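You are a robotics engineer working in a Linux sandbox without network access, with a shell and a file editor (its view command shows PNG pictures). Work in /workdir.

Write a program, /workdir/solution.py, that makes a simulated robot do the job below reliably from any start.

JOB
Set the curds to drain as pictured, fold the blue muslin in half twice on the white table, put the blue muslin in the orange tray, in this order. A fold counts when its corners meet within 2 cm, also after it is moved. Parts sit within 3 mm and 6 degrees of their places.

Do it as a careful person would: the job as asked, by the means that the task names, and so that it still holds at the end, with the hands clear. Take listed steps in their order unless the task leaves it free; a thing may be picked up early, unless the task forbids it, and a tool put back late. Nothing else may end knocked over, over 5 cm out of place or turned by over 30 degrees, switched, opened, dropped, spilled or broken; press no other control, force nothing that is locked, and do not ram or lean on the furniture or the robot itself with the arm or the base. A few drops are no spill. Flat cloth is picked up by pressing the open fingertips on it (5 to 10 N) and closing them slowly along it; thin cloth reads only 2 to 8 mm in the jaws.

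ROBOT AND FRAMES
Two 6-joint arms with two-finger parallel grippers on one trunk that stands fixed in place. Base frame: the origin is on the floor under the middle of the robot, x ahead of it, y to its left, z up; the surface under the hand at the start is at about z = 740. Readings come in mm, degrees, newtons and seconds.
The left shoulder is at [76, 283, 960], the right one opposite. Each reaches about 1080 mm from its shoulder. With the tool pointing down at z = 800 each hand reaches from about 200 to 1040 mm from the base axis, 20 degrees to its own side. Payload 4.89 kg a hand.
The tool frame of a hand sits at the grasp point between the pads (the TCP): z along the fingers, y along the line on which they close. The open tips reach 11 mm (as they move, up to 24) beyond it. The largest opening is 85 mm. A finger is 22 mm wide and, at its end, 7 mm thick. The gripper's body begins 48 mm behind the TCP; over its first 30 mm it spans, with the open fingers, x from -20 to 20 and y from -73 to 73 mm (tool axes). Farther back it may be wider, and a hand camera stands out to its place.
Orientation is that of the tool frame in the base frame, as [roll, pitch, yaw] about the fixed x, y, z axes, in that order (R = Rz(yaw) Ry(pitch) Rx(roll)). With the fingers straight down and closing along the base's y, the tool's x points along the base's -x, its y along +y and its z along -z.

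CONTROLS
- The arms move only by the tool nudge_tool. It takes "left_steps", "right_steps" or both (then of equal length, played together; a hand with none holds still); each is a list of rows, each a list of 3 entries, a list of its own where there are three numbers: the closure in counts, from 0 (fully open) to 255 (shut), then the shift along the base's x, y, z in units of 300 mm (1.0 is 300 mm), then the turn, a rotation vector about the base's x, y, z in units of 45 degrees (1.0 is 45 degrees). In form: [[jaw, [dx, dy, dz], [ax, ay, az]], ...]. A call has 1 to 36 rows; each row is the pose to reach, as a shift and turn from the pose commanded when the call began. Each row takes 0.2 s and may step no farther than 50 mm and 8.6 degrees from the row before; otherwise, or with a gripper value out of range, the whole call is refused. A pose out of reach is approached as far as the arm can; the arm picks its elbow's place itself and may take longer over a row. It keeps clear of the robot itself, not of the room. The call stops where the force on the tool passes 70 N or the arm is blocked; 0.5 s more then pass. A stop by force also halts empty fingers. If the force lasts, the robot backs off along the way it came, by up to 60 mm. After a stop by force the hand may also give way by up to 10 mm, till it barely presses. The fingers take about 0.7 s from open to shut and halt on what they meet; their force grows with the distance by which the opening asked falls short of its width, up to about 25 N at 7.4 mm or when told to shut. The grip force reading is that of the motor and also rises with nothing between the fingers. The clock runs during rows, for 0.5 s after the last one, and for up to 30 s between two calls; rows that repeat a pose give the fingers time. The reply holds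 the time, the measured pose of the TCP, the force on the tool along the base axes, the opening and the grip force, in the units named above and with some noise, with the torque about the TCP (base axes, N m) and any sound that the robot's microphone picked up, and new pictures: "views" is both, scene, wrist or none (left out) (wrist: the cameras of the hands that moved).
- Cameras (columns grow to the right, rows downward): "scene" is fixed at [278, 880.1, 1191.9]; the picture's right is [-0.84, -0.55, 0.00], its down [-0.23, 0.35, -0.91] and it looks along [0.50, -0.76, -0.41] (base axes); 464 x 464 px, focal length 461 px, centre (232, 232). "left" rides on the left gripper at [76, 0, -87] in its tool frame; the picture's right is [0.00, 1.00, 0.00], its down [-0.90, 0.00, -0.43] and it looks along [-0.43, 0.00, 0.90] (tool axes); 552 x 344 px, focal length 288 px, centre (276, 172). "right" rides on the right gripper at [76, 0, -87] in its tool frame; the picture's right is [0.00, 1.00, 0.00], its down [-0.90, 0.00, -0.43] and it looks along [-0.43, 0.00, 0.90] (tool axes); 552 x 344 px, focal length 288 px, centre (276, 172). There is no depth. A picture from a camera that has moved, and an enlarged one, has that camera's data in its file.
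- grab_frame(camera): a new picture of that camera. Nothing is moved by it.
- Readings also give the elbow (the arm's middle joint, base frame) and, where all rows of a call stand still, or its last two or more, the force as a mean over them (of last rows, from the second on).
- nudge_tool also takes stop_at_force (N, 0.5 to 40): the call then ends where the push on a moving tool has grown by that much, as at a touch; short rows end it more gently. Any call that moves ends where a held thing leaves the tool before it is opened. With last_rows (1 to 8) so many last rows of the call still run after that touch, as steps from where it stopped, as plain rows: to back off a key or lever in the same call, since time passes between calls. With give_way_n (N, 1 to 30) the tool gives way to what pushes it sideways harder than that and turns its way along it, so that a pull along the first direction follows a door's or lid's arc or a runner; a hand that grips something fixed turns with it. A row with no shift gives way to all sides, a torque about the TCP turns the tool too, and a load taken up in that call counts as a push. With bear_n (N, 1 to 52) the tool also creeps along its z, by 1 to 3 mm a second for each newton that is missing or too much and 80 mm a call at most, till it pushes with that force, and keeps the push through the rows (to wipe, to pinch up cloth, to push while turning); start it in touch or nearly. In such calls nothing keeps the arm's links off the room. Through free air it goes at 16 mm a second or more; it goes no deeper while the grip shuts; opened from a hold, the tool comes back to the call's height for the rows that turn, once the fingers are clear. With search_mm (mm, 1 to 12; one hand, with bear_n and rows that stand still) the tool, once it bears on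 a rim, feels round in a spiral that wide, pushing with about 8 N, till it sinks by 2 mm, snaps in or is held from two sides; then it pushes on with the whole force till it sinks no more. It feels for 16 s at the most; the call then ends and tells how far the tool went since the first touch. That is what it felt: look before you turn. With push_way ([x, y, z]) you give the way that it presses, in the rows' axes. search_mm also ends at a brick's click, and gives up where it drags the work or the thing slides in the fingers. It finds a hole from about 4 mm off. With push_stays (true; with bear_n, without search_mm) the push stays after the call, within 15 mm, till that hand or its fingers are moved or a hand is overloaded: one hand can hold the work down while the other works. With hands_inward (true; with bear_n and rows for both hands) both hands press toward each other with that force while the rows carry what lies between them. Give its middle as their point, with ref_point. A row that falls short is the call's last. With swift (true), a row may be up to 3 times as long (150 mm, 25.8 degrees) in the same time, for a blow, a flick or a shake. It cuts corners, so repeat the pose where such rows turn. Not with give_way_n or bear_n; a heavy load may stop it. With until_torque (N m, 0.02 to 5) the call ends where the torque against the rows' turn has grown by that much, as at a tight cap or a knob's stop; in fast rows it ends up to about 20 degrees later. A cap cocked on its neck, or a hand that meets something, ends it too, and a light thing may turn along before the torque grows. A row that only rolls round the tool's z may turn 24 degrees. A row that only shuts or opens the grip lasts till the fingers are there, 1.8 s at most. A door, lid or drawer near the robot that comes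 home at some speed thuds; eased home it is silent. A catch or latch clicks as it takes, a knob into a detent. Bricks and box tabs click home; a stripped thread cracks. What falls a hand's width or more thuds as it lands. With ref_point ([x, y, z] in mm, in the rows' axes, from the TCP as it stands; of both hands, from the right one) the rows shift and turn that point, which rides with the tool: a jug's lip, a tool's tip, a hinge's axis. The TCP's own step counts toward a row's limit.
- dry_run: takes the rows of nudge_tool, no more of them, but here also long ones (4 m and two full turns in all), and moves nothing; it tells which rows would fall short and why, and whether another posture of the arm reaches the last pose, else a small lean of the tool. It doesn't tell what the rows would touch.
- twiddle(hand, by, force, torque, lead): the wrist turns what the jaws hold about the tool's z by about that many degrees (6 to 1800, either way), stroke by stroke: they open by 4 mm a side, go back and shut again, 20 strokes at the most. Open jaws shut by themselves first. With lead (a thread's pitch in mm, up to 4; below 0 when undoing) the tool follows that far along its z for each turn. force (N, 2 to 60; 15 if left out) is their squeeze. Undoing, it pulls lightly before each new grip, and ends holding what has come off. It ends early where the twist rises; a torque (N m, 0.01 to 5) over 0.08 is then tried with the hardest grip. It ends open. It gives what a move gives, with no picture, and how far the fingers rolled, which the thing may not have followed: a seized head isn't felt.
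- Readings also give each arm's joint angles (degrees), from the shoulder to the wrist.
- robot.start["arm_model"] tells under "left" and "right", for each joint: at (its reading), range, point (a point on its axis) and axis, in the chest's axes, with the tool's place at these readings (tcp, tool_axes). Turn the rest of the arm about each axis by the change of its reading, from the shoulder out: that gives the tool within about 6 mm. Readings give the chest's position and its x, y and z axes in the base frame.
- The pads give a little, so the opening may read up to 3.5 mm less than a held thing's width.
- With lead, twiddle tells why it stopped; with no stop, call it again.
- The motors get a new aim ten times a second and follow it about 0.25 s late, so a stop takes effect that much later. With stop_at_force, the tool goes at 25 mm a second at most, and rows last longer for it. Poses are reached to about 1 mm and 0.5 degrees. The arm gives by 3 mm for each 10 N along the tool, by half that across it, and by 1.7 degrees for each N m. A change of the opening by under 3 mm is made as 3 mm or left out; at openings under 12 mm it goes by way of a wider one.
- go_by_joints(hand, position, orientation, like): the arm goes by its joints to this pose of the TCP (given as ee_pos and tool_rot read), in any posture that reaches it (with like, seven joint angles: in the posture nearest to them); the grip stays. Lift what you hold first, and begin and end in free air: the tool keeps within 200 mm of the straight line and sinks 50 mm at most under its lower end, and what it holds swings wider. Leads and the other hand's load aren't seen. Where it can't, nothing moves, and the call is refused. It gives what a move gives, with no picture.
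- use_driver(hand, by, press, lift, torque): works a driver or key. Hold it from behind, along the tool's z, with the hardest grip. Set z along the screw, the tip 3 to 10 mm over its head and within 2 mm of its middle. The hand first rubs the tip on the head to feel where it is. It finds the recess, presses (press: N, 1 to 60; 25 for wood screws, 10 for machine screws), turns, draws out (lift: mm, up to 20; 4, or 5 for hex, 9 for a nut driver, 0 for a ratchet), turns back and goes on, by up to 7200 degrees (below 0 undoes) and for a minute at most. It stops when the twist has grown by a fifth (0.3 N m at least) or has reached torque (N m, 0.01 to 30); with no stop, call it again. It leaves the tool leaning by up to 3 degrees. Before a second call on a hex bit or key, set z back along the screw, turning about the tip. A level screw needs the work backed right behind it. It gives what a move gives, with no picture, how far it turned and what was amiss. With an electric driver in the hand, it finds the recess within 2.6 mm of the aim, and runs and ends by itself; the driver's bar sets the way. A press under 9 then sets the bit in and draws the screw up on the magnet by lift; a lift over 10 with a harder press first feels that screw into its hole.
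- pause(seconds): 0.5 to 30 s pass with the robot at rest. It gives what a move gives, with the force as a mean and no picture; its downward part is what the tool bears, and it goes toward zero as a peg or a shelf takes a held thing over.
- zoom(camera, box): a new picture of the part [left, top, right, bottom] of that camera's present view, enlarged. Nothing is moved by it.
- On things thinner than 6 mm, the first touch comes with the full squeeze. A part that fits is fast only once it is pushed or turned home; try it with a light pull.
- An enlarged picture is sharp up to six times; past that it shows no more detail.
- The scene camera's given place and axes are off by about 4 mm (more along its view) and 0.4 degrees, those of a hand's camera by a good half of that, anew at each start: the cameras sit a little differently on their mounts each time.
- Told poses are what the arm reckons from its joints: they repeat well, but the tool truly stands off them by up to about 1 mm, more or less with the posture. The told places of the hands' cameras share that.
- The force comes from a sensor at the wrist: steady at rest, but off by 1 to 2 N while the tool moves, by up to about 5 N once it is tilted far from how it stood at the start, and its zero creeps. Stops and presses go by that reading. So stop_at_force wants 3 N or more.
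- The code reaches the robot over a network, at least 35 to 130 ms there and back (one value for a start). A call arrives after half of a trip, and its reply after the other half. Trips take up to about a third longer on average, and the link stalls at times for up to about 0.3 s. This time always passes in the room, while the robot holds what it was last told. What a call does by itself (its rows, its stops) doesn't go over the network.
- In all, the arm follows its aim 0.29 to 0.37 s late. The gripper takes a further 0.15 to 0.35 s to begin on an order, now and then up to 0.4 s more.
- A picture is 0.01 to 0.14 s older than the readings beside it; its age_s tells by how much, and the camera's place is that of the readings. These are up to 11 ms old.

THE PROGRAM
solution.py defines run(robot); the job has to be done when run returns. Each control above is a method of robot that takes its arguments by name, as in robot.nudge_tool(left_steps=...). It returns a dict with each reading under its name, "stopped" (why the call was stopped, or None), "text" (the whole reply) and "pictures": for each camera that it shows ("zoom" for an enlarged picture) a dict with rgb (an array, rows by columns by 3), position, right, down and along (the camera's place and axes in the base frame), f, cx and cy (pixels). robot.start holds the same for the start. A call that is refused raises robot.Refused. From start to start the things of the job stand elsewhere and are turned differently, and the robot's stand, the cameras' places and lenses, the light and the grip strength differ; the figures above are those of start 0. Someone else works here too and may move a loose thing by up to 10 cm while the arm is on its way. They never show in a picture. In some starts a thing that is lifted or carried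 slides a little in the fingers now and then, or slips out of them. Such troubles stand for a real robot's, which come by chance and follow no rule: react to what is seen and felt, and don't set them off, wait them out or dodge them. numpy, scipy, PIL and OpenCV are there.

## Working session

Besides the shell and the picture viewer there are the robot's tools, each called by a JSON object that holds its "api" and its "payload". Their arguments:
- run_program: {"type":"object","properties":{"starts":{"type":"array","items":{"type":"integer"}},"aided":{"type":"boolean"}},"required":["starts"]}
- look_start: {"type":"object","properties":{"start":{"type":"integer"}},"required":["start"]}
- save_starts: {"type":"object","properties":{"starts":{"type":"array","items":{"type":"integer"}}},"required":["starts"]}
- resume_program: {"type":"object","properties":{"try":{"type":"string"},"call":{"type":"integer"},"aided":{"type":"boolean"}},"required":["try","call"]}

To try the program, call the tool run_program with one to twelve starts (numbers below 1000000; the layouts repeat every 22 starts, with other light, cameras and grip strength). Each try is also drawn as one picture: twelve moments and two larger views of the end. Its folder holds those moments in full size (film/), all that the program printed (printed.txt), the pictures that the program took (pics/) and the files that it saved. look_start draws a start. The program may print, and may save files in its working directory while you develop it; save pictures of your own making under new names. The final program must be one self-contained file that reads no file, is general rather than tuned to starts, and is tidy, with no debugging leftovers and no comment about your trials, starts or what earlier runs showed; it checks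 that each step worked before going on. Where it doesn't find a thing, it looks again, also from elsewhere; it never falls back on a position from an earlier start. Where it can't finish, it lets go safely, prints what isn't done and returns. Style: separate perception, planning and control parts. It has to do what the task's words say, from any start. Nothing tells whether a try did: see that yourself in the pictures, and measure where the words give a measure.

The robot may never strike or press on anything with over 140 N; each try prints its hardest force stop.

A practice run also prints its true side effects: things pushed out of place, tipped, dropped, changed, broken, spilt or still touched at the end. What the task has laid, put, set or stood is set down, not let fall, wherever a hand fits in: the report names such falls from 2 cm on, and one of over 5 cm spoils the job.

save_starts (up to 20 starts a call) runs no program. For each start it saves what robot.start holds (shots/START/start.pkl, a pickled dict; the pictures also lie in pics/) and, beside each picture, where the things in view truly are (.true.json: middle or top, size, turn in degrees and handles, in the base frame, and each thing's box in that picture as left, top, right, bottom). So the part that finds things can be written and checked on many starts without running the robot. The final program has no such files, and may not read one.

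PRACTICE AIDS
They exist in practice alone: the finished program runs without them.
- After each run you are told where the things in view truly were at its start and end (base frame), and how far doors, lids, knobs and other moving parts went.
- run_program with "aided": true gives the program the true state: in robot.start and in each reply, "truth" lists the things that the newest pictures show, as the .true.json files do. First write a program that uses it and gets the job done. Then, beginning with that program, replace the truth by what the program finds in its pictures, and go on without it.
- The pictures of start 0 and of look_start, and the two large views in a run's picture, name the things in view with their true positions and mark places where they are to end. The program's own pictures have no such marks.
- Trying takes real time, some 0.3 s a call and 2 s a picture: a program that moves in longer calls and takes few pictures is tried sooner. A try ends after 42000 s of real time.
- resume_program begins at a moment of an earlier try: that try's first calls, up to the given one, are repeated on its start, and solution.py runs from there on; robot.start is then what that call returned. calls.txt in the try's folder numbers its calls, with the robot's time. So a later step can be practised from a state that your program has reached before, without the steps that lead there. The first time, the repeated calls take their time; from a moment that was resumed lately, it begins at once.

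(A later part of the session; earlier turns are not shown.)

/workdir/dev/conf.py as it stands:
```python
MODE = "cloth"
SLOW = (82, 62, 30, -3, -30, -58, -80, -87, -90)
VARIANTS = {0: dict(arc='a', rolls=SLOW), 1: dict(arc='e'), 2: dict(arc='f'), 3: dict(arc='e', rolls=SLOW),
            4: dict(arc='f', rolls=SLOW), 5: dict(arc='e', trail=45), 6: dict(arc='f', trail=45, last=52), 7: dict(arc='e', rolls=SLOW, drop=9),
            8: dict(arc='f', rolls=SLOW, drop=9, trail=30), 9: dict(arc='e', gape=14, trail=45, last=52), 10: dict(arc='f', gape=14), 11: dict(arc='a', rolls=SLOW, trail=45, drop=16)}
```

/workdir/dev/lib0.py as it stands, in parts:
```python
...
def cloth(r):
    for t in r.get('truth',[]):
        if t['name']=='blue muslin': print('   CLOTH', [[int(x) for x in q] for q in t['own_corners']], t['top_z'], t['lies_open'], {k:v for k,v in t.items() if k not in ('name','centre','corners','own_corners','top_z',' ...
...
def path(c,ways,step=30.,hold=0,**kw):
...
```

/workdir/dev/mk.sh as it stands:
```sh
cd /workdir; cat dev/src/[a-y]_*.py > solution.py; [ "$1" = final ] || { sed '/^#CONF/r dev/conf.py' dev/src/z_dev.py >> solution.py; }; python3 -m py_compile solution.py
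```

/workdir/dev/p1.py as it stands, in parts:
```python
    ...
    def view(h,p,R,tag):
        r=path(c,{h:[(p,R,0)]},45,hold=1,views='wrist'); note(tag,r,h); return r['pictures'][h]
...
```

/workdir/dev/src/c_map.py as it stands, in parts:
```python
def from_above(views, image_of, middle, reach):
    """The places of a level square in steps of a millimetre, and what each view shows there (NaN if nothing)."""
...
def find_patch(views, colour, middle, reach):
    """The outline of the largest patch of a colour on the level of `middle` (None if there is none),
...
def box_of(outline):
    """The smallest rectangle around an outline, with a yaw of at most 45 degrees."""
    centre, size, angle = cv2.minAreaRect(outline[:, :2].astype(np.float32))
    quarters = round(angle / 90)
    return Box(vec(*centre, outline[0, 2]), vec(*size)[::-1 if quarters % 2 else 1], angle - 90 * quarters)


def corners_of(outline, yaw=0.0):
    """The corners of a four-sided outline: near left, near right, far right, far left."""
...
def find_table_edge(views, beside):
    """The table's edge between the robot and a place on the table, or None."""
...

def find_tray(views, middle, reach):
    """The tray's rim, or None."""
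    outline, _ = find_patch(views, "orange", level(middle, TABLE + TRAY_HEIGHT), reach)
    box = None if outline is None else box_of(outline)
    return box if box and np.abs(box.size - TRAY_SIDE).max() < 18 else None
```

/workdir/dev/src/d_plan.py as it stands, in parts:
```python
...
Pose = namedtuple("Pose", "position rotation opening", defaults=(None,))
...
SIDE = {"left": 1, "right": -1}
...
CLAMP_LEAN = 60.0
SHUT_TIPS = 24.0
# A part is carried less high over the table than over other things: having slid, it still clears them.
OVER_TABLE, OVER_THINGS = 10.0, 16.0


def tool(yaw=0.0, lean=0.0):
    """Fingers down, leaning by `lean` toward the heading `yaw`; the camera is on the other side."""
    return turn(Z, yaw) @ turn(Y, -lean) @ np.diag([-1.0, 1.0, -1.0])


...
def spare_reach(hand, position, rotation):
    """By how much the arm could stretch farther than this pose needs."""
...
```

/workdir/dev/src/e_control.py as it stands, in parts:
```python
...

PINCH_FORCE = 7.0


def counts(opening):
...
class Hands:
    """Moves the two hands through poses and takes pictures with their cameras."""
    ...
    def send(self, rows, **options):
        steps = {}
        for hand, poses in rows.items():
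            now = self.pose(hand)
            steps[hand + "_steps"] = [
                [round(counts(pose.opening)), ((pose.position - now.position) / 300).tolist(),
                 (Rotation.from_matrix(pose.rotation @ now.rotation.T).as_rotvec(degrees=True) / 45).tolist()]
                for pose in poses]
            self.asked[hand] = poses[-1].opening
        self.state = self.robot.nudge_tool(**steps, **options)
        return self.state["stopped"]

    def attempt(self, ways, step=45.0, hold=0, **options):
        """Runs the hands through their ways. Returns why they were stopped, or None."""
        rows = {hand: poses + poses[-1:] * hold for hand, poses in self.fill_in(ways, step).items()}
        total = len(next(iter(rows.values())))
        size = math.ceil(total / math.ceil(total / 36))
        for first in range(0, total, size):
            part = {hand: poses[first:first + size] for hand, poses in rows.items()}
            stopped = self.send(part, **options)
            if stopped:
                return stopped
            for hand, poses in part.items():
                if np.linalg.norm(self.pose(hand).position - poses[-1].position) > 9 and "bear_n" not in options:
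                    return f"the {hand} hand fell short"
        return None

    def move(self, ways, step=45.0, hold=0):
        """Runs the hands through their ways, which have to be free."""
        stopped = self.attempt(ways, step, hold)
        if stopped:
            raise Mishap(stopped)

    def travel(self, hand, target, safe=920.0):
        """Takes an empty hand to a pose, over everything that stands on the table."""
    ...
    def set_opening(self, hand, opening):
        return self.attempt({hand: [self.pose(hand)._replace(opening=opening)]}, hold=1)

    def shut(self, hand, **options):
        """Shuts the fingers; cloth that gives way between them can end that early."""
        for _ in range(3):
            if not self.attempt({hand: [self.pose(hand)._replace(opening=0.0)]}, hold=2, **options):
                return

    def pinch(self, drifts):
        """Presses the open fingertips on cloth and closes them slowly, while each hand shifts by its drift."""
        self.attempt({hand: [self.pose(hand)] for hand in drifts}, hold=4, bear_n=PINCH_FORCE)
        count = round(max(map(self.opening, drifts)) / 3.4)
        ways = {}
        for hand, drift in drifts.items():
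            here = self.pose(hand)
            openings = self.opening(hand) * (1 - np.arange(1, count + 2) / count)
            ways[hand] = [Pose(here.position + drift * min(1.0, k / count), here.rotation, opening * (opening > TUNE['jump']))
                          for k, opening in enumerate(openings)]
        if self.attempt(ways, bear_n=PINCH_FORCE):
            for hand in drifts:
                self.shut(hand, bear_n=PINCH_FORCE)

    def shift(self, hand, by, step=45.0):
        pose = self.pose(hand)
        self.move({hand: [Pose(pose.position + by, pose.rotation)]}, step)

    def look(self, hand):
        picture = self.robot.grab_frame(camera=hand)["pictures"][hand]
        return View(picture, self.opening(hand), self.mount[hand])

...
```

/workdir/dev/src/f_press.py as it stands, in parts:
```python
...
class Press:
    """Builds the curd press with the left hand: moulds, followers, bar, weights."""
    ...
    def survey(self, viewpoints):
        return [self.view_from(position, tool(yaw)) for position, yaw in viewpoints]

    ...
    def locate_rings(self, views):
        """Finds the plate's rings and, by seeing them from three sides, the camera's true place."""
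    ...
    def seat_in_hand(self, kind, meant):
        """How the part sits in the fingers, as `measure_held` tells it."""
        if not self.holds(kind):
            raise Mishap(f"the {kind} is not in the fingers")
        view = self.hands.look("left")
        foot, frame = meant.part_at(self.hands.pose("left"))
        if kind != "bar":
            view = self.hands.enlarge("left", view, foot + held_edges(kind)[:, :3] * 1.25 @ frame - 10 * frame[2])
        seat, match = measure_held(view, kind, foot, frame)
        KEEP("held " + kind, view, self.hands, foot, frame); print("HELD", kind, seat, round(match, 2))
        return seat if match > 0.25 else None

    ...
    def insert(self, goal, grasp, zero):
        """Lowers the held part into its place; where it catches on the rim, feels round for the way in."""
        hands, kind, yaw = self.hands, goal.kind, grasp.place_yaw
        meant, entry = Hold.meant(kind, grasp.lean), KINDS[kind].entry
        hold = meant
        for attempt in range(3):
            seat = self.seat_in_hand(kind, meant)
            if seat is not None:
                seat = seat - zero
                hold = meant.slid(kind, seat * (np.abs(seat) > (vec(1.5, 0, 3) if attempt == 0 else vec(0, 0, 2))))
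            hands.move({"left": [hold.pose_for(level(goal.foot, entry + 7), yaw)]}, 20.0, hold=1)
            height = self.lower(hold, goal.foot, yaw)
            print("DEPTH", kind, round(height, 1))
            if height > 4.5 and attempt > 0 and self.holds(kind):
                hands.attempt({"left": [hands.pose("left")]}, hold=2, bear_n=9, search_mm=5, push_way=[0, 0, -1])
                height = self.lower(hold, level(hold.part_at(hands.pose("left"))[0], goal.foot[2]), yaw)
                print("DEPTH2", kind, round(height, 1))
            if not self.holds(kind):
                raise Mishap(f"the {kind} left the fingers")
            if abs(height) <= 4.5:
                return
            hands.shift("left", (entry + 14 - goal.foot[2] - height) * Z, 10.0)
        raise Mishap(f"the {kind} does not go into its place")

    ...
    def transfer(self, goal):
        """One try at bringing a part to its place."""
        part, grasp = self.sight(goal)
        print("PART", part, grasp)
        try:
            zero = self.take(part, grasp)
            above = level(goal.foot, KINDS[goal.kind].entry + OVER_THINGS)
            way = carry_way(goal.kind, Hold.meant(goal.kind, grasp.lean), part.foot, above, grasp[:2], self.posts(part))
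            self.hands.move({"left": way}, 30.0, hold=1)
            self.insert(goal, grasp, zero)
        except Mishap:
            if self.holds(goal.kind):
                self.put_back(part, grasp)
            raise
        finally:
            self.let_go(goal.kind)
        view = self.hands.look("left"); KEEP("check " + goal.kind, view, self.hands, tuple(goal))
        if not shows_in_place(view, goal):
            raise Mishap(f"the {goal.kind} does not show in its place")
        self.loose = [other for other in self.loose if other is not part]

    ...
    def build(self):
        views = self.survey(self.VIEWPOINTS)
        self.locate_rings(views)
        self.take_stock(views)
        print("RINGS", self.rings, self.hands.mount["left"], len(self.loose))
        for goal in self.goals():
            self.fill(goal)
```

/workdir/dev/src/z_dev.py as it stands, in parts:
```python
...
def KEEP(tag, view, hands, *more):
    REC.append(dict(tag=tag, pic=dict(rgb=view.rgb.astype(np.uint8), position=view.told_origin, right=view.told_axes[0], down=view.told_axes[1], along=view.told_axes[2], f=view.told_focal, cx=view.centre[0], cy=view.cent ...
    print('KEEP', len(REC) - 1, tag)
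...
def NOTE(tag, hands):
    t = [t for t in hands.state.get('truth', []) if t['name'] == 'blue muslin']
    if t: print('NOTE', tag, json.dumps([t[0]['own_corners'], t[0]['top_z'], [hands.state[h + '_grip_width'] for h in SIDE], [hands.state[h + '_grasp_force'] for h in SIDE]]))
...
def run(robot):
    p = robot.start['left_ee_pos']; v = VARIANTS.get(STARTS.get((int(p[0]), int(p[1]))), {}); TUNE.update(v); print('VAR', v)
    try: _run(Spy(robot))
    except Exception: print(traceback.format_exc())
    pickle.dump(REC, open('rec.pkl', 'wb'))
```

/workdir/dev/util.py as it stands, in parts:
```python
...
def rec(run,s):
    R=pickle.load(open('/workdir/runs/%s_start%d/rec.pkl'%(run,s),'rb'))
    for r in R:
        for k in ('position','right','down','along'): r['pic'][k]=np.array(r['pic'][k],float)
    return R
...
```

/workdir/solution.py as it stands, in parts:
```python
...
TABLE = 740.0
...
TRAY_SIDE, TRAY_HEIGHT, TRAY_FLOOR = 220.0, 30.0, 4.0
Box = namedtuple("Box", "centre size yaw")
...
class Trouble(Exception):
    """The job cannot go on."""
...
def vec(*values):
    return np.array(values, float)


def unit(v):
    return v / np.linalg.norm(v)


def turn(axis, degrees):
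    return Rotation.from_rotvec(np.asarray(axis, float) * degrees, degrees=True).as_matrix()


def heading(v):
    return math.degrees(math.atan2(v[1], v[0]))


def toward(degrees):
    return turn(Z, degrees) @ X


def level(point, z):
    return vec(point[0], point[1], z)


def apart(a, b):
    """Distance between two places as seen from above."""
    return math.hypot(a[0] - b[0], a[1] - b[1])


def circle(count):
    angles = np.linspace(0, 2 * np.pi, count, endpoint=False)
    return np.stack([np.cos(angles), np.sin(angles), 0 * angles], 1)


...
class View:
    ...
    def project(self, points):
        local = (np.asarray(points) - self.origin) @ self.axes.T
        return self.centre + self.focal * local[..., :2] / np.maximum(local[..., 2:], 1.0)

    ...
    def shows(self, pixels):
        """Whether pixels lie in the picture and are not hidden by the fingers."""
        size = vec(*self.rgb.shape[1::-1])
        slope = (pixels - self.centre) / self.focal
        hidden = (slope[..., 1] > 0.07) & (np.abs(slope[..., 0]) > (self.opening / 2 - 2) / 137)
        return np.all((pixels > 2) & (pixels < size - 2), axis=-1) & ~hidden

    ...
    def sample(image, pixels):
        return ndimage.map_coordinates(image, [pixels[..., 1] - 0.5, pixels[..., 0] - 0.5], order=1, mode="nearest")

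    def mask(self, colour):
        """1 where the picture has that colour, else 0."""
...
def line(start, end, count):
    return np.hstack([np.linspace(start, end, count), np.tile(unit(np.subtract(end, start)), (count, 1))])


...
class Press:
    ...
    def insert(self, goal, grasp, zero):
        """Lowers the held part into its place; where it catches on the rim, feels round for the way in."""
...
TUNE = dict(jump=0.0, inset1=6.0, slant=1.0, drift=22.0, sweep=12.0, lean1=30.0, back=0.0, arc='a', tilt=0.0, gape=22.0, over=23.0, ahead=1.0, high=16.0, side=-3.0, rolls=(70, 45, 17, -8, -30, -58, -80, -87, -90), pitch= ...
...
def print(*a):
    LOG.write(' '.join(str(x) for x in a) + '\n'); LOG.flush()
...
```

View /workdir/dev/g.png

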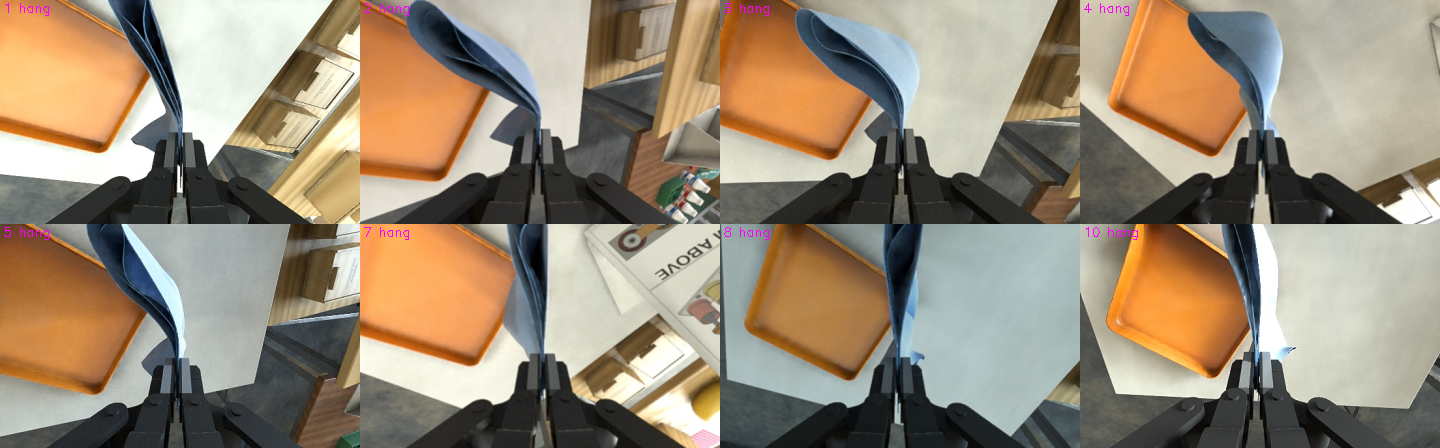

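```bash
cd /workdir; cp -r dev/src dev/src_023; python3 - <<'E'
p='dev/src/c_map.py'; s=open(p).read()
a=s.index('def find_tray')
s=s[:a]+'''def find_tray(view, middle, reach):
    """The tray's rim, or None. Part of it may be out of sight or behind the muslin."""
    places, layers = from_above([view], lambda view: (2 * view.mask("orange") - 1) * (1 - view.mask("blue")),
                                level(middle, TABLE + TRAY_HEIGHT), reach)
    places, orange = places[::2, ::2], np.nan_to_num(layers[0, ::2, ::2])
    ticks = np.arange(-176, 177, 2.0)
    offsets = ticks[:, None, None] * X + ticks[:, None] * Y
    fits = []
    for yaw in np.arange(-45, 45, 2.0):
        inward = TRAY_SIDE / 2 - np.abs(offsets @ turn(Z, yaw)).max(-1)
        rim = np.sign(inward) * (np.abs(inward) < 14)
        match = cv2.filter2D(orange, -1, rim / np.abs(rim).sum(), borderType=cv2.BORDER_CONSTANT)
        best = np.unravel_index(match.argmax(), match.shape)
        fits.append((match[best], yaw, best))
    match, yaw, best = max(fits)
    print("TRAY", round(match, 2), places[best], yaw)  #D
    return Box(places[best], vec(TRAY_SIDE, TRAY_SIDE), yaw) if match > 0.3 else None


'''
open(p,'w').write(s)
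E
sh dev/mk.sh; cat > dev/b8.py <<'E'
import sys,time; sys.path.insert(0,'/workdir/dev'); sys.path.insert(0,'/workdir')
from util import *
src=open('/workdir/solution.py').read().split('import json, pickle')[0]; G={}; exec(src,G)
np.set_printoptions(precision=0,suppress=True)
for run in ('023','021'):
  for s in range(12):
    for r in rec(run,s):
        if r['tag'] in('hang','end'):
            T=[t for t in r['truth'] or [] if t['name']=='orange tray']
            if not T: continue
            c=np.array(T[0]['centre'],float); print(run,s,r['tag'],c,(T[0]['yaw']+45)%90-45,end=' ')
            t=time.time(); G['find_tray'](G['View'](r['pic'],r['opening']),c+[60,-60,0],280)
print(time.time()-t)
E
python3 dev/b8.py
```

```text
023 1 hang [ 919. -432.  755.] -4.0 TRAY 0.21 [ 917. -456.  770.] -5.0
023 1 end [ 918. -433.  755.] -4.0 TRAY 0.78 [ 918. -429.  770.] -5.0
023 2 hang [ 947. -468.  755.] -34.0 TRAY 0.15 [1025. -484.  770.] -17.0
023 2 end [ 941. -470.  755.] -34.0 TRAY 0.77 [ 935. -470.  770.] -33.0
023 3 hang [ 867. -447.  755.] -24.0 TRAY 0.18 [ 869. -443.  770.] -25.0
023 3 end [ 867. -447.  755.] -24.0 TRAY 0.79 [ 865. -445.  770.] -23.0
023 4 hang [ 872. -462.  755.] 25.0 TRAY 0.31 [ 872. -458.  770.] 25.0
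023 4 end [ 872. -462.  755.] 25.0 TRAY 0.69 [ 870. -462.  770.] 25.0
023 5 hang [ 883. -441.  755.] -32.0 TRAY 0.18 [ 883. -443.  770.] -31.0
023 5 end [ 866. -444.  755.] -32.0 TRAY 0.82 [ 870. -446.  770.] -31.0
023 6 hang [ 820. -440.  755.] -15.0 TRAY 0.39 [ 822. -436.  770.] -15.0
023 6 end [ 807. -446.  755.] -15.0 TRAY 0.75 [ 803. -444.  770.] -15.0
023 7 hang [ 937. -432.  755.] 14.0 TRAY 0.24 [ 903. -438.  770.] 17.0
023 7 end [ 932. -440.  755.] 12.0 TRAY 0.72 [ 928. -440.  770.] 13.0
023 8 hang [ 786. -426.  755.] -13.0 TRAY 0.45 [ 786. -428.  770.] -13.0
023 8 end [ 786. -426.  755.] -13.0 TRAY 0.81 [ 788. -428.  770.] -13.0
023 9 hang [ 873. -448.  755.] 14.0 TRAY 0.39 [ 873. -442.  770.] 15.0
023 9 end [ 870. -451.  755.] 14.0 TRAY 0.77 [ 866. -449.  770.] 15.0
023 10 hang [ 800. -442.  755.] -30.0 TRAY 0.3 [ 802. -446.  770.] -35.0
023 10 end [ 800. -442.  755.] -30.0 TRAY 0.77 [ 794. -442.  770.] -29.0
023 11 hang [ 846. -437.  755.] -35.0 TRAY 0.28 [ 850. -439.  770.] -33.0
023 11 end [ 839. -437.  755.] -35.0 TRAY 0.72 [ 839. -437.  770.] -33.0
021 0 hang [ 800. -436.  755.] 18.0 TRAY 0.42 [ 800. -434.  770.] 19.0
021 0 end [ 800. -436.  755.] 18.0 TRAY 0.8 [ 798. -434.  770.] 19.0
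021 1 hang [ 919. -432.  755.] -4.0 TRAY 0.13 [ 823. -298.  770.] 17.0
021 1 end [ 919. -432.  755.] -4.0 TRAY 0.75 [ 919. -428.  770.] -3.0
021 2 hang [ 947. -468.  755.] -34.0 TRAY 0.36 [ 943. -466.  770.] -33.0
021 2 end [ 947. -468.  755.] -34.0 TRAY 0.75 [ 939. -468.  770.] -33.0
021 3 hang [ 867. -447.  755.] -24.0 TRAY 0.39 [ 863. -445.  770.] -23.0
021 3 end [ 867. -447.  755.] -24.0 TRAY 0.8 [ 863. -447.  770.] -23.0
021 4 hang [ 872. -462.  755.] 25.0 TRAY 0.39 [ 872. -460.  770.] 25.0
021 4 end [ 872. -462.  755.] 25.0 TRAY 0.71 [ 870. -462.  770.] 25.0
021 5 hang [ 883. -441.  755.] -32.0 TRAY 0.42 [ 885. -441.  770.] -31.0
021 5 end [ 883. -442.  755.] -32.0 TRAY 0.79 [ 885. -444.  770.] -31.0
021 6 hang [ 820. -440.  755.] -15.0 TRAY 0.39 [ 824. -434.  770.] -15.0
021 6 end [ 804. -448.  755.] -16.0 TRAY 0.76 [ 800. -448.  770.] -15.0
021 7 hang [ 937. -432.  755.] 14.0 TRAY 0.24 [ 933. -428.  770.] 15.0
021 7 end [ 937. -432.  755.] 14.0 TRAY 0.76 [ 933. -432.  770.] 13.0
021 8 hang [ 786. -426.  755.] -13.0 TRAY 0.34 [ 788. -426.  770.] -13.0
021 8 end [ 786. -426.  755.] -13.0 TRAY 0.82 [ 788. -428.  770.] -13.0
021 9 hang [ 873. -448.  755.] 14.0 TRAY 0.4 [ 873. -444.  770.] 13.0
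021 9 end [ 869. -452.  755.] 14.0 TRAY 0.79 [ 865. -450.  770.] 13.0
021 10 hang [ 800. -442.  755.] -30.0 TRAY 0.3 [ 794. -444.  770.] -29.0
021 10 end [ 800. -442.  755.] -30.0 TRAY 0.81 [ 794. -442.  770.] -29.0
021 11 hang [ 846. -437.  755.] -35.0 TRAY 0.34 [ 848. -433.  770.] -35.0
021 11 end [ 846. -437.  755.] -35.0 TRAY 0.71 [ 846. -439.  770.] -35.0
0.48989057540893555
```

```bash
cd /workdir; cat >> dev/src/c_map.py <<'E'
def shows_tray(view, tray):
    """Whether the rim, as far as it is in sight, still runs where it did."""
    spokes = circle(48) / np.abs(circle(48)).max(1, keepdims=True) @ turn(Z, tray.yaw).T
    pixels = view.project([tray.centre + spokes * (TRAY_SIDE / 2 + gap) for gap in (-14, 14)])
    inside, outside = view.sample(view.mask("orange"), pixels)
    seen = np.all(view.shows(pixels) & (view.sample(view.mask("blue"), pixels) < 0.5), axis=0)
    print("RIM", seen.sum(), (inside - outside)[seen].sum())  #D
    return (inside - outside)[seen].sum() >= 0.55 * seen.sum()


E
cat > dev/src/d_sheet.py <<'E'
def at_tips(hand, tips, rotation, opening=None):
    """The pose with the nearly shut fingertips at `tips`, leaning outward as far as the arm's reach needs."""
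    sideways = np.cross(unit(level(tips - vec(60, 420 * SIDE[hand], 0), 0)), Z)
    for lean in range(45):
        leaning = turn(sideways, lean) @ rotation
        pose = Pose(tips - SHUT_TIPS * leaning[:, 2], leaning, opening)
        if spare_reach(hand, pose.position, leaning) > 10:
            break
    return pose


def clamp_tool(roll, lean=CLAMP_LEAN, bearing=0.0):
    """Fingers pointing onto the table from outside its edge; with a roll of 90 either way they close up and down."""
    return turn(Z, bearing) @ turn(Y, -lean) @ tool(roll)


def fold_arc(start, end):
    """The way of a corner that is folded over: it neither pushes nor drags the part that stays on the table."""
    return [start + (end - start) * share + Z * rise * apart(start, end) for share, rise, _, _ in FOLD_ARC]


def midline(outline):
    """The ends of the line along which a flat cloth folds corner on corner, the left one first."""
    corners = corners_of(outline, box_of(outline).yaw)
    across = unit(unit(corners[3] - corners[1]) + unit(corners[0] - corners[2]))
    offsets = outline - corners.mean(0)
    along = offsets[np.abs(offsets @ np.cross(across, Z)) < 10] @ across
    return [corners.mean(0) + across * end for end in (along.max(), along.min())]


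def near_corner(outline, side):
    """The corner that just encloses all layers at the near left (side 1) or near right (side -1) of a folded cloth."""
    near = outline[np.linalg.norm(outline - corners_of(outline)[0 if side > 0 else 1], axis=1) < 22]
    return vec(near[:, 0].min(), side * (side * near[:, 1]).max(), 0)


def crease_corner(outline, inset):
    """The point of a folded cloth's left edge that lies `inset` from its crease; all in the edge's frame."""
    from_left = outline[:, 1].max() - outline[:, 1]
    x = outline[(from_left > 20) & (from_left < 50), 0].max() - inset
    return vec(x, outline[np.abs(outline[:, 0] - x) < 10, 1].max(), 0)


def laying_way(tray):
    """Poses that lay the folded cloth, hanging by its four corners, squarely into the tray, and poses that leave it.

    It is clamped askew to its diagonal and hangs so, which the course and the hand's yaw make up for.
    """
    diagonal = min(tray.yaw + 45 + 90 * np.arange(-3, 2), key=lambda course: abs(course + 116))
    end, course = level(tray.centre, TABLE) + 64 * toward(diagonal), diagonal - 14

    def pose(run, rise, lean):
        return at_tips("right", end + toward(course) * run + rise * Z, turn(toward(course + 90), lean) @ tool(course + 78))

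    laying = ((-190, 225, 0), (-180, 185, 2), (-114, 120, 11), (-43, 60, 22), (0, 10, 28))
    leaving = ((12, 24, 28), (36, 50, 28), (30, 120, 0))
    return [pose(*row) for row in laying], [pose(*row) for row in leaving]


def lies_within(outline, tray):
    return np.abs((outline - tray.centre) @ turn(Z, tray.yaw))[:, :2].max() < TRAY_SIDE / 2 + 8


E
python3 - <<'E'
p='dev/src/d_plan.py'; s=open(p).read()
s=s.replace('''OVER_TABLE, OVER_THINGS = 10.0, 16.0
''','''OVER_TABLE, OVER_THINGS = 10.0, 16.0
# The second fold: share of the way, rise as a share of the way, roll of the right hand and of the left.
FOLD_ARC = ((0.01, 0.1, 76, 0), (0.07, 0.23, 54, 0), (0.22, 0.35, 24, 0), (0.48, 0.4, -5, -4), (0.69, 0.35, -30, -7),
            (0.86, 0.24, -58, -10), (0.955, 0.13, -80, -13), (0.99, 0.05, -87, -14), (1, 0, -90, -15))
''')
open(p,'w').write(s)
p='dev/src/e_control.py'; s=open(p).read()
s=s.replace("opening * (opening > TUNE['jump']))","max(0.0, opening))")
s=s.replace("poses[-1].position) > 9 and","poses[-1].position) > 20 and")
s=s.replace('''        self.state = self.robot.nudge_tool(**steps, **options)
''','''        try:
            self.state = self.robot.nudge_tool(**steps, **options)
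        except self.robot.Refused as refusal:
            return f"a move was refused: {refusal}"
''')
s=s.replace('''    def look(self, hand):''','''    def stand_clear(self):
        """Sets down what is still held, opens the fingers and draws both hands back and up."""
        closed = {hand: self.pose(hand) for hand in SIDE if self.opening(hand) < 12}
        if closed:
            drop = max(0.0, min(pose.position[2] for pose in closed.values()) - TABLE - 60)
            self.attempt({hand: [Pose(pose.position - drop * Z, pose.rotation)] for hand, pose in closed.items()},
                         5.0, stop_at_force=8)
        for hand in SIDE:
            if self.pose(hand).position[2] < 950 or hand in closed:
                self.set_opening(hand, min(85.0, self.opening(hand) + 20))
                here = self.pose(hand)
                back = here.position - 50 * here.rotation[:, 2]
                self.attempt({hand: [Pose(place, here.rotation) for place in (back, level(back, max(back[2], 960)))]}, 25.0)

    def look(self, hand):''')
open(p,'w').write(s)
E
cat > dev/src/g_muslin.py <<'E'
# ----------------------------------------------------------- the job: muslin

class Muslin:
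    """Folds the muslin twice, with its corners over the table's edge where they can be clamped, and stows it."""

    CLOTH_AREAS = (vec(830, -120, TABLE), vec(800, 20, TABLE), vec(760, -200, TABLE))
    TRAY_AREAS = (vec(860, -440, TABLE), vec(800, -300, TABLE), vec(760, -540, TABLE), vec(940, -400, TABLE))
    # The heading of the right hand's fingers when they clamp all four corners.
    BEARING = 25.0

    def __init__(self, hands):
        self.hands = hands
        self.edge = None
        self.side = None
        self.outline = None

    def from_edge(self, points):
        return (points - self.edge.origin) @ turn(Z, self.edge.yaw)

    def in_base(self, point):
        return self.edge.origin + turn(Z, self.edge.yaw) @ point

    def pose(self, hand, tips, rotation, opening=None):
        """The pose for fingertips and an orientation that are given in the frame of the table's edge."""
        return at_tips(hand, self.in_base(tips), turn(Z, self.edge.yaw) @ rotation, opening)

    def view_from(self, hand, tips, yaw, opening=85.0):
        self.hands.travel(hand, at_tips(hand, tips, tool(yaw), opening), 880.0)
        return self.hands.look(hand)

    def holds(self, *hands):
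        return all(0.9 < self.hands.opening(hand) < 12 for hand in hands)

    def find_flat(self):
        """The outline of the open cloth in the frame of the table's edge, which is measured with it."""
        areas = list(self.CLOTH_AREAS)
        for _ in range(5):
            area = areas.pop(0) if areas else area
            views = [self.view_from("left", area + offset, -90) for offset in (vec(-110, 100, 260), vec(-80, -40, 255))]
            outline, whole = find_patch(views, "blue", level(area, TABLE + 1), 330)
            for view in views: KEEP("flat", view, self.hands)  #D
            if outline is None:
                continue
            self.edge = find_table_edge(views, vec(outline[:, 0].min(), area[1], TABLE))
            if whole and self.edge:
                return self.from_edge(outline) * vec(1, 1, 0)
            areas.insert(0, level(box_of(outline).centre, TABLE))
        raise Trouble("the muslin was not found")

    def find_folded(self, along):
        """The outline of the cloth at the table's edge, in the edge's frame."""
        for x, rise in ((25, 260), (25, 320), (-30, 320)):
            view = self.view_from("left", self.in_base(vec(x, along, rise)), self.edge.yaw)
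            outline, whole = find_patch([view], "blue", self.in_base(vec(80, along, 3)), 330)
            KEEP("folded", view, self.hands)  #D
            if whole:
                return self.from_edge(outline) * vec(1, 1, 0)
        raise Trouble("the muslin is not where it was laid")

    def find_tray(self, areas):
        """Looks for the tray past the cloth that hangs from the right hand, the last time from right over it."""
        areas, yaw = list(areas), self.BEARING - 90
        for _ in range(8):
            if not areas:
                break
            area = areas.pop(0)
            view = self.view_from("right", level(area, TABLE + 300) - 90 * toward(yaw), yaw, None)
            tray = find_tray(view, area, 280)
            KEEP("tray", view, self.hands)  #D
            if tray and apart(tray.centre, area) < 50:
                return tray
            if tray:
                areas.insert(0, tray.centre)
        raise Trouble("the tray was not found")

    def pinch_midline(self):
        """Pinches the open cloth at both ends of its middle line. Returns the two places in the edge's frame."""
        hands = self.hands
        for _ in range(3):
            hands.travel("right", PARKED["right"])
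            left, right = midline(self.find_flat())
            self.side, across = apart(left, right), unit(left - right)
            spots = {"left": left - 6 * across, "right": right + 6 * across}
            print("FLAT", self.edge, spots)  #D

            def over(rise):
                return {hand: self.pose(hand, spot + rise * Z, tool(heading(across)), 35.0) for hand, spot in spots.items()}

            for hand, pose in over(150).items():
                hands.travel(hand, pose)
            hands.move({hand: [over(rise)[hand] for rise in (45, 12, 4)] for hand in spots}, hold=1)
            hands.pinch({hand: np.zeros(3) for hand in spots})
            if self.holds(*spots):
                return spots
            print("Trying again: the muslin is not in both hands")
            hands.move({hand: [over(rise)[hand] for rise in (1, 20, 150)] for hand in spots}, 25.0)
        raise Trouble("the muslin could not be pinched up")

    def fold_once(self, limit):
        """Lifts the cloth by its middle line and draws it over the table's edge, its middle no farther left than `limit`."""
        hands = self.hands
        spots = self.pinch_midline()
        middle, span = (spots["left"] + spots["right"]) / 2, spots["left"] - spots["right"]
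        half = np.linalg.norm(span) / 2 - 1
        along = min(middle[1], self.from_edge(limit)[1])
        end = self.side / 2 - 35

        def both(places, step, yaw=89.0, lean=0.0, opening=None, hold=0):
            hands.move({hand: [self.pose(hand, place + toward(yaw) * half * SIDE[hand], turn(Y, lean) @ tool(yaw), opening)
                               for place in places] for hand in SIDE}, step, hold)

        both([middle + 30 * Z, middle + 160 * Z], 18.0, heading(span), hold=2)
        NOTE("lift", hands)  #D
        both([vec(x, along, z) for x, z in ((-43, 160), (-43, 60), (-3, 40))], 25.0)
        both([vec(end - 40, along, 25), vec(end, along, 12)], 25.0, lean=30.0)
        NOTE("lay", hands)  #D
        both([vec(end, along, 12)], 25.0, lean=30.0, opening=30.0, hold=1)
        both([vec(end + x, along, z) for x, z in ((8, 12), (45, 12), (50, 30), (20, 140))], 30.0)
        NOTE("fold1", hands)  #D
        hands.move({"left": [self.pose("left", vec(55, along + 170, 200), tool(40), 85.0)] * 2,
                    "right": [self.pose("right", vec(35, along - 220, 170), tool(90)),
                              self.pose("right", vec(-60, along - 140, 120), clamp_tool(90, 40), 40.0)]})
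        self.outline = self.find_folded(along + 40)
        print("FOLD1", corners_of(self.outline)[:, :2].ravel(), box_of(self.outline))  #D
        if np.abs(box_of(self.outline).size - vec(self.side / 2, self.side) - 6).max() > 20:
            raise Trouble("the first fold came out askew")

    def clamp(self, tips, roll, bearing, opening):
        """Shuts the right hand on the corners that stand out over the table's edge."""
        rotation, inward = clamp_tool(roll, bearing=bearing), toward(bearing)
        for deeper in (0.0, 3.0):
            way = [self.pose("right", tips + inward * x + z * Z, rotation, opening) for x, z in ((-48, -2), (deeper, -1))]
            self.hands.move({"right": way}, 35.0, hold=1)
            self.hands.move({"right": [self.pose("right", tips + inward * deeper, rotation)]})
            self.hands.shut("right")
            if self.holds("right"):
                return
            print("Trying again: the muslin's corners are not in the hand")
            self.hands.set_opening("right", opening)
        raise Trouble("the muslin's corners could not be clamped")

    def pinch_corner(self, spot):
        """Pinches both layers at the cloth's left edge, with the outer finger doing all the closing.

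        Returns where the fingertips then are.
        """
        hands, drift = self.hands, 22.0
        for gap in (4.0, 7.0, 2.0):
            hands.move({"left": [self.pose("left", spot + vec(0, gap - 20, z), tool(), 40.0) for z in (130, 14, 4)]}, hold=1)
            hands.pinch({"left": -drift * toward(self.edge.yaw + 90)})
            if self.holds("left"):
                return spot + (gap - 18 - drift) * Y
            print("Trying again: the muslin's crease is not in the hand")
            hands.set_opening("left", 30.0)
            hands.shift("left", 30 * Z)
        raise Trouble("the muslin's crease could not be pinched up")

    def fold_again(self):
        """Takes the left end of the folded cloth in both hands and lays it on the right end."""
        hands = self.hands
        near_left, near_right = near_corner(self.outline, 1), near_corner(self.outline, -1)
        mirror = (near_left[1] + near_right[1]) / 2

        def opposite(point):
            return vec(point[0] + near_right[0] - near_left[0], 2 * mirror - point[1], 0)

        corner = vec(-3, near_left[1] - 16, 1)
        hands.move({"right": [self.pose("right", corner + vec(-50, 0, 40), clamp_tool(90), 50.0)]}, 40.0)
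        self.clamp(corner, 90, 0, 50.0)
        NOTE("clampA", hands)  #D
        crease = self.pinch_corner(crease_corner(self.outline, 16.0))
        NOTE("pinchB", hands)  #D
        corner_end, crease_end = opposite(corner) + vec(1, -2, 16), opposite(crease) + vec(0, 6, 14)
        ways = {"left": [self.pose("left", tips, turn(X, row[3]) @ tool())
                         for tips, row in zip(fold_arc(crease, crease_end), FOLD_ARC)],
                "right": [self.pose("right", tips, clamp_tool(row[2]))
                          for tips, row in zip(fold_arc(corner, corner_end), FOLD_ARC)]}
        for half in (slice(0, 4), slice(4, None)):
            hands.move({hand: way[half] for hand, way in ways.items()}, 22.0, hold=1)
            NOTE("mid", hands)  #D
        NOTE("arc", hands)  #D
        hands.set_opening("left", 30.0)
        hands.move({"left": [self.pose("left", crease_end + vec(0, -15, 25), turn(X, FOLD_ARC[-1][3]) @ tool()),
                             self.pose("left", crease_end + vec(0, -15, 60), tool()),
                             self.pose("left", vec(70, mirror + 20, 190), tool(), 85.0)]}, 35.0)
        hands.set_opening("right", 16.0)
        NOTE("open", hands)  #D
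        hands.move({"right": [self.pose("right", corner_end + vec(x, 0, z), clamp_tool(-90), opening)
                              for x, z, opening in ((-15, -2, None), (-50, -4, None), (-58, -14, 45.0))]}, 25.0)
        self.outline = self.find_folded(mirror - 50)
        NOTE("fold2", hands)  #D
        print("FOLD2", corners_of(self.outline)[:, :2].ravel(), box_of(self.outline))  #D
        if not self.is_quartered(self.outline):
            raise Trouble("the second fold came out askew")

    def is_quartered(self, outline):
        return np.abs(box_of(outline).size - self.side / 2 - 8).max() < 24

    def lift_by_corners(self):
        """Clamps the four corners of the folded cloth and lifts it till it hangs."""
        corner = vec(-3 - 11 * toward(self.BEARING)[1], near_corner(self.outline, -1)[1] + 22, 1)
        self.clamp(corner, -90, self.BEARING, 60.0)
        NOTE("clamp4", self.hands)  #D
        lift = ((0, 20, 51), (15, 80, 30), (50, 160, 12), (90, 225, 0))
        self.hands.move({"right": [self.pose("right", corner + toward(45) * run + rise * Z, clamp_tool(-90, lean, self.BEARING))
                                   for run, rise, lean in lift]}, 25.0)

    def stow(self):
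        """Lays the folded cloth in the tray and looks whether it lies there, still folded."""
        hands, areas = self.hands, self.TRAY_AREAS
        hands.travel("left", PARKED["left"])
        self.lift_by_corners()
        for _ in range(3):
            tray = self.find_tray(areas)
            laying, leaving = laying_way(tray)
            hands.move({"right": laying[:1]}, 25.0, hold=2)
            if shows_tray(hands.look("right"), tray):
                break
            areas = (tray.centre,) + self.TRAY_AREAS
        NOTE("hang", hands)  #D
        if not self.holds("right"):
            raise Trouble("the muslin left the fingers")
        hands.move({"right": laying[1:]}, 22.0)
        NOTE("laid", hands)  #D
        hands.set_opening("right", 14.0)
        NOTE("gape", hands)  #D
        hands.move({"right": leaving}, 30.0)
        view = self.view_from("right", level(tray.centre - 70 * X, TABLE + 270), 0)
        KEEP("end", view, hands)  #D
        NOTE("end", hands)  #D
        outline, whole = find_patch([view], "blue", level(tray.centre, TABLE + TRAY_FLOOR + 4), 200)
        print("END", whole and (box_of(outline), lies_within(outline, find_tray(view, tray.centre, 200) or tray)))  #D
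        if not whole or not lies_within(outline, find_tray(view, tray.centre, 200) or tray):
            raise Trouble("the muslin does not lie wholly in the tray")
        if not self.is_quartered(outline):
            raise Trouble("the muslin came open in the tray")


E
cat > dev/src/y_run.py <<'E'
def run(robot):
    hands = Hands(robot)
    press, muslin = Press(hands), Muslin(hands)
    steps = [("setting the curds to drain", press.build),
             ("the muslin's first fold", lambda: muslin.fold_once(press.rings["green"] - 230 * Y)),
             ("the muslin's second fold", muslin.fold_again),
             ("putting the muslin in the tray", muslin.stow)]
    if MODE == "cloth": steps[0] = ("", lambda: press.locate_rings(press.survey(press.VIEWPOINTS[1:2])))  #D
    if MODE == "press": del steps[1:]  #D
    try:
        hands.travel("right", PARKED["right"])
        while steps:
            steps[0][1]()
            del steps[0]
        print("The job is done.")
    except Trouble as trouble:
        print(f"Not done: {', '.join(name for name, _ in steps)}; {trouble}.")
    finally:
        hands.stand_clear()
E
python3 - <<'E'
p='/workdir/dev/src/e_control.py'; s=open(p).read()
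s=s.replace('''PINCH_FORCE = 7.0
''','''PINCH_FORCE = 7.0
PARKED = {"left": Pose(vec(600, 250, 1000), tool(), 85.0), "right": Pose(vec(620, -480, 1000), tool(), 85.0)}
''')
open(p,'w').write(s)
p='/workdir/dev/src/f_press.py'; s=open(p).read()
s=s.replace('''print("HELD", kind, seat, round(match, 2))''','''print("HELD", kind, seat, round(match, 2))  #D''')
for t in ('print("DEPTH", kind, round(height, 1))','print("DEPTH2", kind, round(height, 1))','print("PART", part, grasp)','print("RINGS", self.rings, self.hands.mount["left"], len(self.loose))'):
    assert t in s; s=s.replace(t,t+'  #D')
s=s.replace('''        view = self.hands.look("left"); KEEP("check " + goal.kind, view, self.hands, tuple(goal))
''','''        view = self.hands.look("left")
        KEEP("check " + goal.kind, view, self.hands, tuple(goal))  #D
''')
open(p,'w').write(s)
p='/workdir/dev/src/z_dev.py'; s=open(p).read()
s=s.replace("TUNE.update(v); ","")
open(p,'w').write(s)
E
cat > dev/mk.sh <<'E'
cd /workdir
if [ "$1" = final ]; then cat dev/src/[a-y]_*.py | grep -v '  #D$' > solution.py
else cat dev/src/[a-y]_*.py > solution.py; sed '/^#CONF/r dev/conf.py' dev/src/z_dev.py >> solution.py; fi
python3 -m py_compile solution.py
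E
printf 'MODE = "full"\nVARIANTS = {}\n' > dev/conf.py
sh dev/mk.sh final; grep -n 'KEEP\|NOTE\|PEEK\|TUNE\|MODE\|print(' solution.py; python3 -m pyflakes solution.py 2>&1 | head; sh dev/mk.sh; sed -i 's/G\[.find_tray.\](G\[.View.\](r\[.pic.\],r\[.opening.\]),c+\[60,-60,0\],280)/V=G["View"](r["pic"],r["opening"]); c[2]=770; print([G["shows_tray"](V,G["Box"](c+d,0,T[0]["yaw"])) for d in ([0,0,0],[30,0,0],[0,-30,0])])/' dev/b8.py; python3 dev/b8.py | tr '\n' ' ' | sed 's/02[13] /\n&/g' | grep hang | sed 's/np.//g' | head -24
```

```text
1040:                print(f"Trying again: {mishap}")
1147:            print("Trying again: the muslin is not in both hands")
1186:            print("Trying again: the muslin's corners are not in the hand")
1201:            print("Trying again: the muslin's crease is not in the hand")
1285:        print("The job is done.")
1287:        print(f"Not done: {', '.join(name for name, _ in steps)}; {trouble}.")
python3.13: No module named pyflakes
023 1 hang [ 919. -432.  755.] -4.0 RIM 11 2.6230536 RIM 11 0.0 RIM 14 11.0 [False_, False_, True_] 
023 2 hang [ 947. -468.  755.] -34.0 RIM 6 5.873315 RIM 3 0.0 RIM 9 3.6486537 [True_, False_, False_] 
023 3 hang [ 867. -447.  755.] -24.0 RIM 3 3.0 RIM 8 0.0 RIM 5 2.7377825 [True_, False_, False_] 
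023 4 hang [ 872. -462.  755.] 25.0 RIM 15 14.745964 RIM 15 1.442223 RIM 18 3.0 [True_, False_, False_] 
023 5 hang [ 883. -441.  755.] -32.0 RIM 5 5.0 RIM 3 0.0 RIM 8 0.5341613 [True_, False_, False_] 
023 6 hang [ 820. -440.  755.] -15.0 RIM 17 15.478346 RIM 18 2.0 RIM 20 11.346504 [True_, False_, True_] 
023 7 hang [ 937. -432.  755.] 14.0 RIM 11 9.0 RIM 9 3.4460397 RIM 14 2.2020693 [True_, False_, False_] 
023 8 hang [ 786. -426.  755.] -13.0 RIM 20 17.931223 RIM 20 6.0 RIM 22 13.425404 [True_, False_, True_] 
023 9 hang [ 873. -448.  755.] 14.0 RIM 19 15.401115 RIM 18 4.0 RIM 19 12.0 [True_, False_, True_] 
023 10 hang [ 800. -442.  755.] -30.0 RIM 20 17.0 RIM 20 2.5958495 RIM 21 8.482513 [True_, False_, False_] 
023 11 hang [ 846. -437.  755.] -35.0 RIM 6 6.0 RIM 10 0.0 RIM 12 2.7303817 [True_, False_, False_] 
021 0 hang [ 800. -436.  755.] 18.0 RIM 18 16.696983 RIM 18 6.975121 RIM 22 12.494785 [True_, False_, True_] 
021 1 hang [ 919. -432.  755.] -4.0 RIM 8 1.8227174 RIM 6 0.0 RIM 10 8.0 [False_, False_, True_] 
021 2 hang [ 947. -468.  755.] -34.0 RIM 19 17.0 RIM 20 2.4098158 RIM 21 4.095953 [True_, False_, False_] 
021 3 hang [ 867. -447.  755.] -24.0 RIM 17 15.545546 RIM 20 12.647704 RIM 20 4.430792 [True_, True_, False_] 
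021 4 hang [ 872. -462.  755.] 25.0 RIM 18 17.852875 RIM 17 4.268815 RIM 22 3.0 [True_, False_, False_] 
021 5 hang [ 883. -441.  755.] -32.0 RIM 21 16.572626 RIM 23 3.0922227 RIM 23 11.730764 [True_, False_, False_] 
021 6 hang [ 820. -440.  755.] -15.0 RIM 19 16.43417 RIM 20 2.8090925 RIM 21 10.987157 [True_, False_, False_] 
021 7 hang [ 937. -432.  755.] 14.0 RIM 12 9.514389 RIM 16 0.0 RIM 16 3.9362226 [True_, False_, False_] 
021 8 hang [ 786. -426.  755.] -13.0 RIM 12 12.0 RIM 17 2.0 RIM 14 11.0 [True_, False_, True_] 
021 9 hang [ 873. -448.  755.] 14.0 RIM 14 13.066469 RIM 15 1.0 RIM 14 9.0 [True_, False_, True_] 
021 10 hang [ 800. -442.  755.] -30.0 RIM 15 13.422467 RIM 17 2.0 RIM 18 3.0 [True_, False_, False_] 
021 11 hang [ 846. -437.  755.] -35.0 RIM 14 12.343597 RIM 17 11.775828 RIM 17 2.0 [True_, True_, False_] 
```

```bash
cd /workdir; grep -n '"orange"' dev/src/*.py | cut -c1-120; cat > dev/b9.py <<'E'
import sys,time; sys.path.insert(0,'/workdir/dev'); sys.path.insert(0,'/workdir')
from util import *
src=open('/workdir/solution.py').read().split('import json, pickle')[0]; G={}; exec(src,G)
np.set_printoptions(precision=2,suppress=True)
for run in ('023',):
  for s in range(12):
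    for r in rec(run,s):
        if r['tag'] in('hang','end'):
            T=[t for t in r['truth'] or [] if t['name']=='orange tray']
            if not T: continue
            c=np.array(T[0]['centre'],float); c[2]=770; V=G['View'](r['pic'],r['opening'])
            sp=G['circle'](200); sp=sp/np.abs(sp).max(1,keepdims=True)@G['turn'](G['Z'],T[0]['yaw']).T
            px=V.project(c+sp*96); ok=V.shows(px)&(V.sample(V.mask('blue'),px)<.1)
            sm=cv2.GaussianBlur(V.rgb,(0,0),.7); p=sm[::4,::4].reshape(-1,3); g=p[np.ptp(p,axis=1)<=.2*p.max(1)+1]; w=np.median(g[g.sum(1)>=np.percentile(g.sum(1),70)],axis=0)
            h,sa,v=cv2.split(cv2.cvtColor((sm/w).astype(np.float32),cv2.COLOR_RGB2HSV))
            print(s,r['tag'],np.percentile(V.sample(h,px[ok]),[10,50,90]),np.percentile(V.sample(sa,px[ok]),[10,50,90]))
E
python3 dev/b9.py
```

```text
dev/src/b_see.py:4:HUES = {"red": (-14, 15, 0.33), "orange": (19, 32, 0.56), "wood": (27, 40, 0.28),
dev/src/c_map.py:61:    places, layers = from_above([view], lambda view: (2 * view.mask("orange") - 1) * (1 - view.mask(
dev/src/c_map.py:82:    inside, outside = view.sample(view.mask("orange"), pixels)
1 hang [23.19 23.94 25.81] [0.47 0.53 0.58]
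1 end [21.87 26.02 27.86] [0.48 0.79 0.9 ]
2 hang [ 22.36  25.87 217.89] [0.49 0.63 0.81]
2 end [24.15 26.77 28.32] [0.61 0.81 0.92]
3 hang [21.64 26.29 27.62] [0.57 0.83 0.86]
3 end [23.66 25.46 27.82] [0.64 0.7  0.91]
4 hang [23.03 26.87 29.51] [0.59 0.68 0.93]
4 end [22.48 26.08 27.51] [0.63 0.86 0.93]
5 hang [20.95 22.06 23.47] [0.58 0.61 0.64]
5 end [21.38 25.62 27.03] [0.68 0.75 0.87]
6 hang [20.81 26.51 27.5 ] [0.56 0.86 0.9 ]
6 end [23.   24.45 26.75] [0.62 0.69 0.9 ]
7 hang [20.61 25.34 27.69] [0.35 0.67 0.91]
7 end [21.26 26.26 27.07] [0.56 0.78 0.9 ]
8 hang [20.61 27.32 29.08] [0.56 0.76 0.88]
8 end [24.13 26.16 27.14] [0.63 0.81 0.87]
9 hang [21.9  26.04 26.91] [0.54 0.79 0.88]
9 end [21.29 26.26 27.07] [0.55 0.86 0.89]
10 hang [21.1  26.35 32.92] [0.66 0.76 0.83]
10 end [22.74 25.45 27.08] [0.73 0.85 0.96]
11 hang [21.38 24.85 29.48] [0.61 0.68 0.9 ]
11 end [22.48 26.26 27.17] [0.65 0.73 0.91]
```

```bash
cd /workdir; sed -i 's/"orange": (19, 32, 0.56)/"orange": (17, 34, 0.4)/' dev/src/b_see.py; sh dev/mk.sh; python3 dev/b8.py | tr '\n' ' ' | sed 's/02[13] /\n&/g' | grep hang | sed 's/np.//g' | grep -c '\[True'; cat dev/b2.py
```

```text
23
import re,sys,glob
for d in sorted(glob.glob('runs/%s_start*'%sys.argv[1]),key=lambda s:int(s.split('start')[1])):
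    out=[];n=0;first=None
    for l in open(d+'/log.txt'):
        if l.startswith('PART'): n+=1; first=None
        m=re.match(r'HELD (.*) \[(.*)\] (.*)',l)
        if m:
            v=[float(x) for x in m.group(2).split()]
            if first is None: first=v
            else:
                dz=v[1]-first[1]
                if abs(dz)>1.6 or abs(v[2]-first[2])>4: out.append('%d:%s dz%.0f t%.0f m%s'%(n,m.group(1)[:8],dz,v[2]-first[2],m.group(3)))
        if l.startswith('Trying'): out.append('%d:<%s>'%(n,l[14:60].strip()))
    print(d[5:],' | '.join(out)[:600])
```

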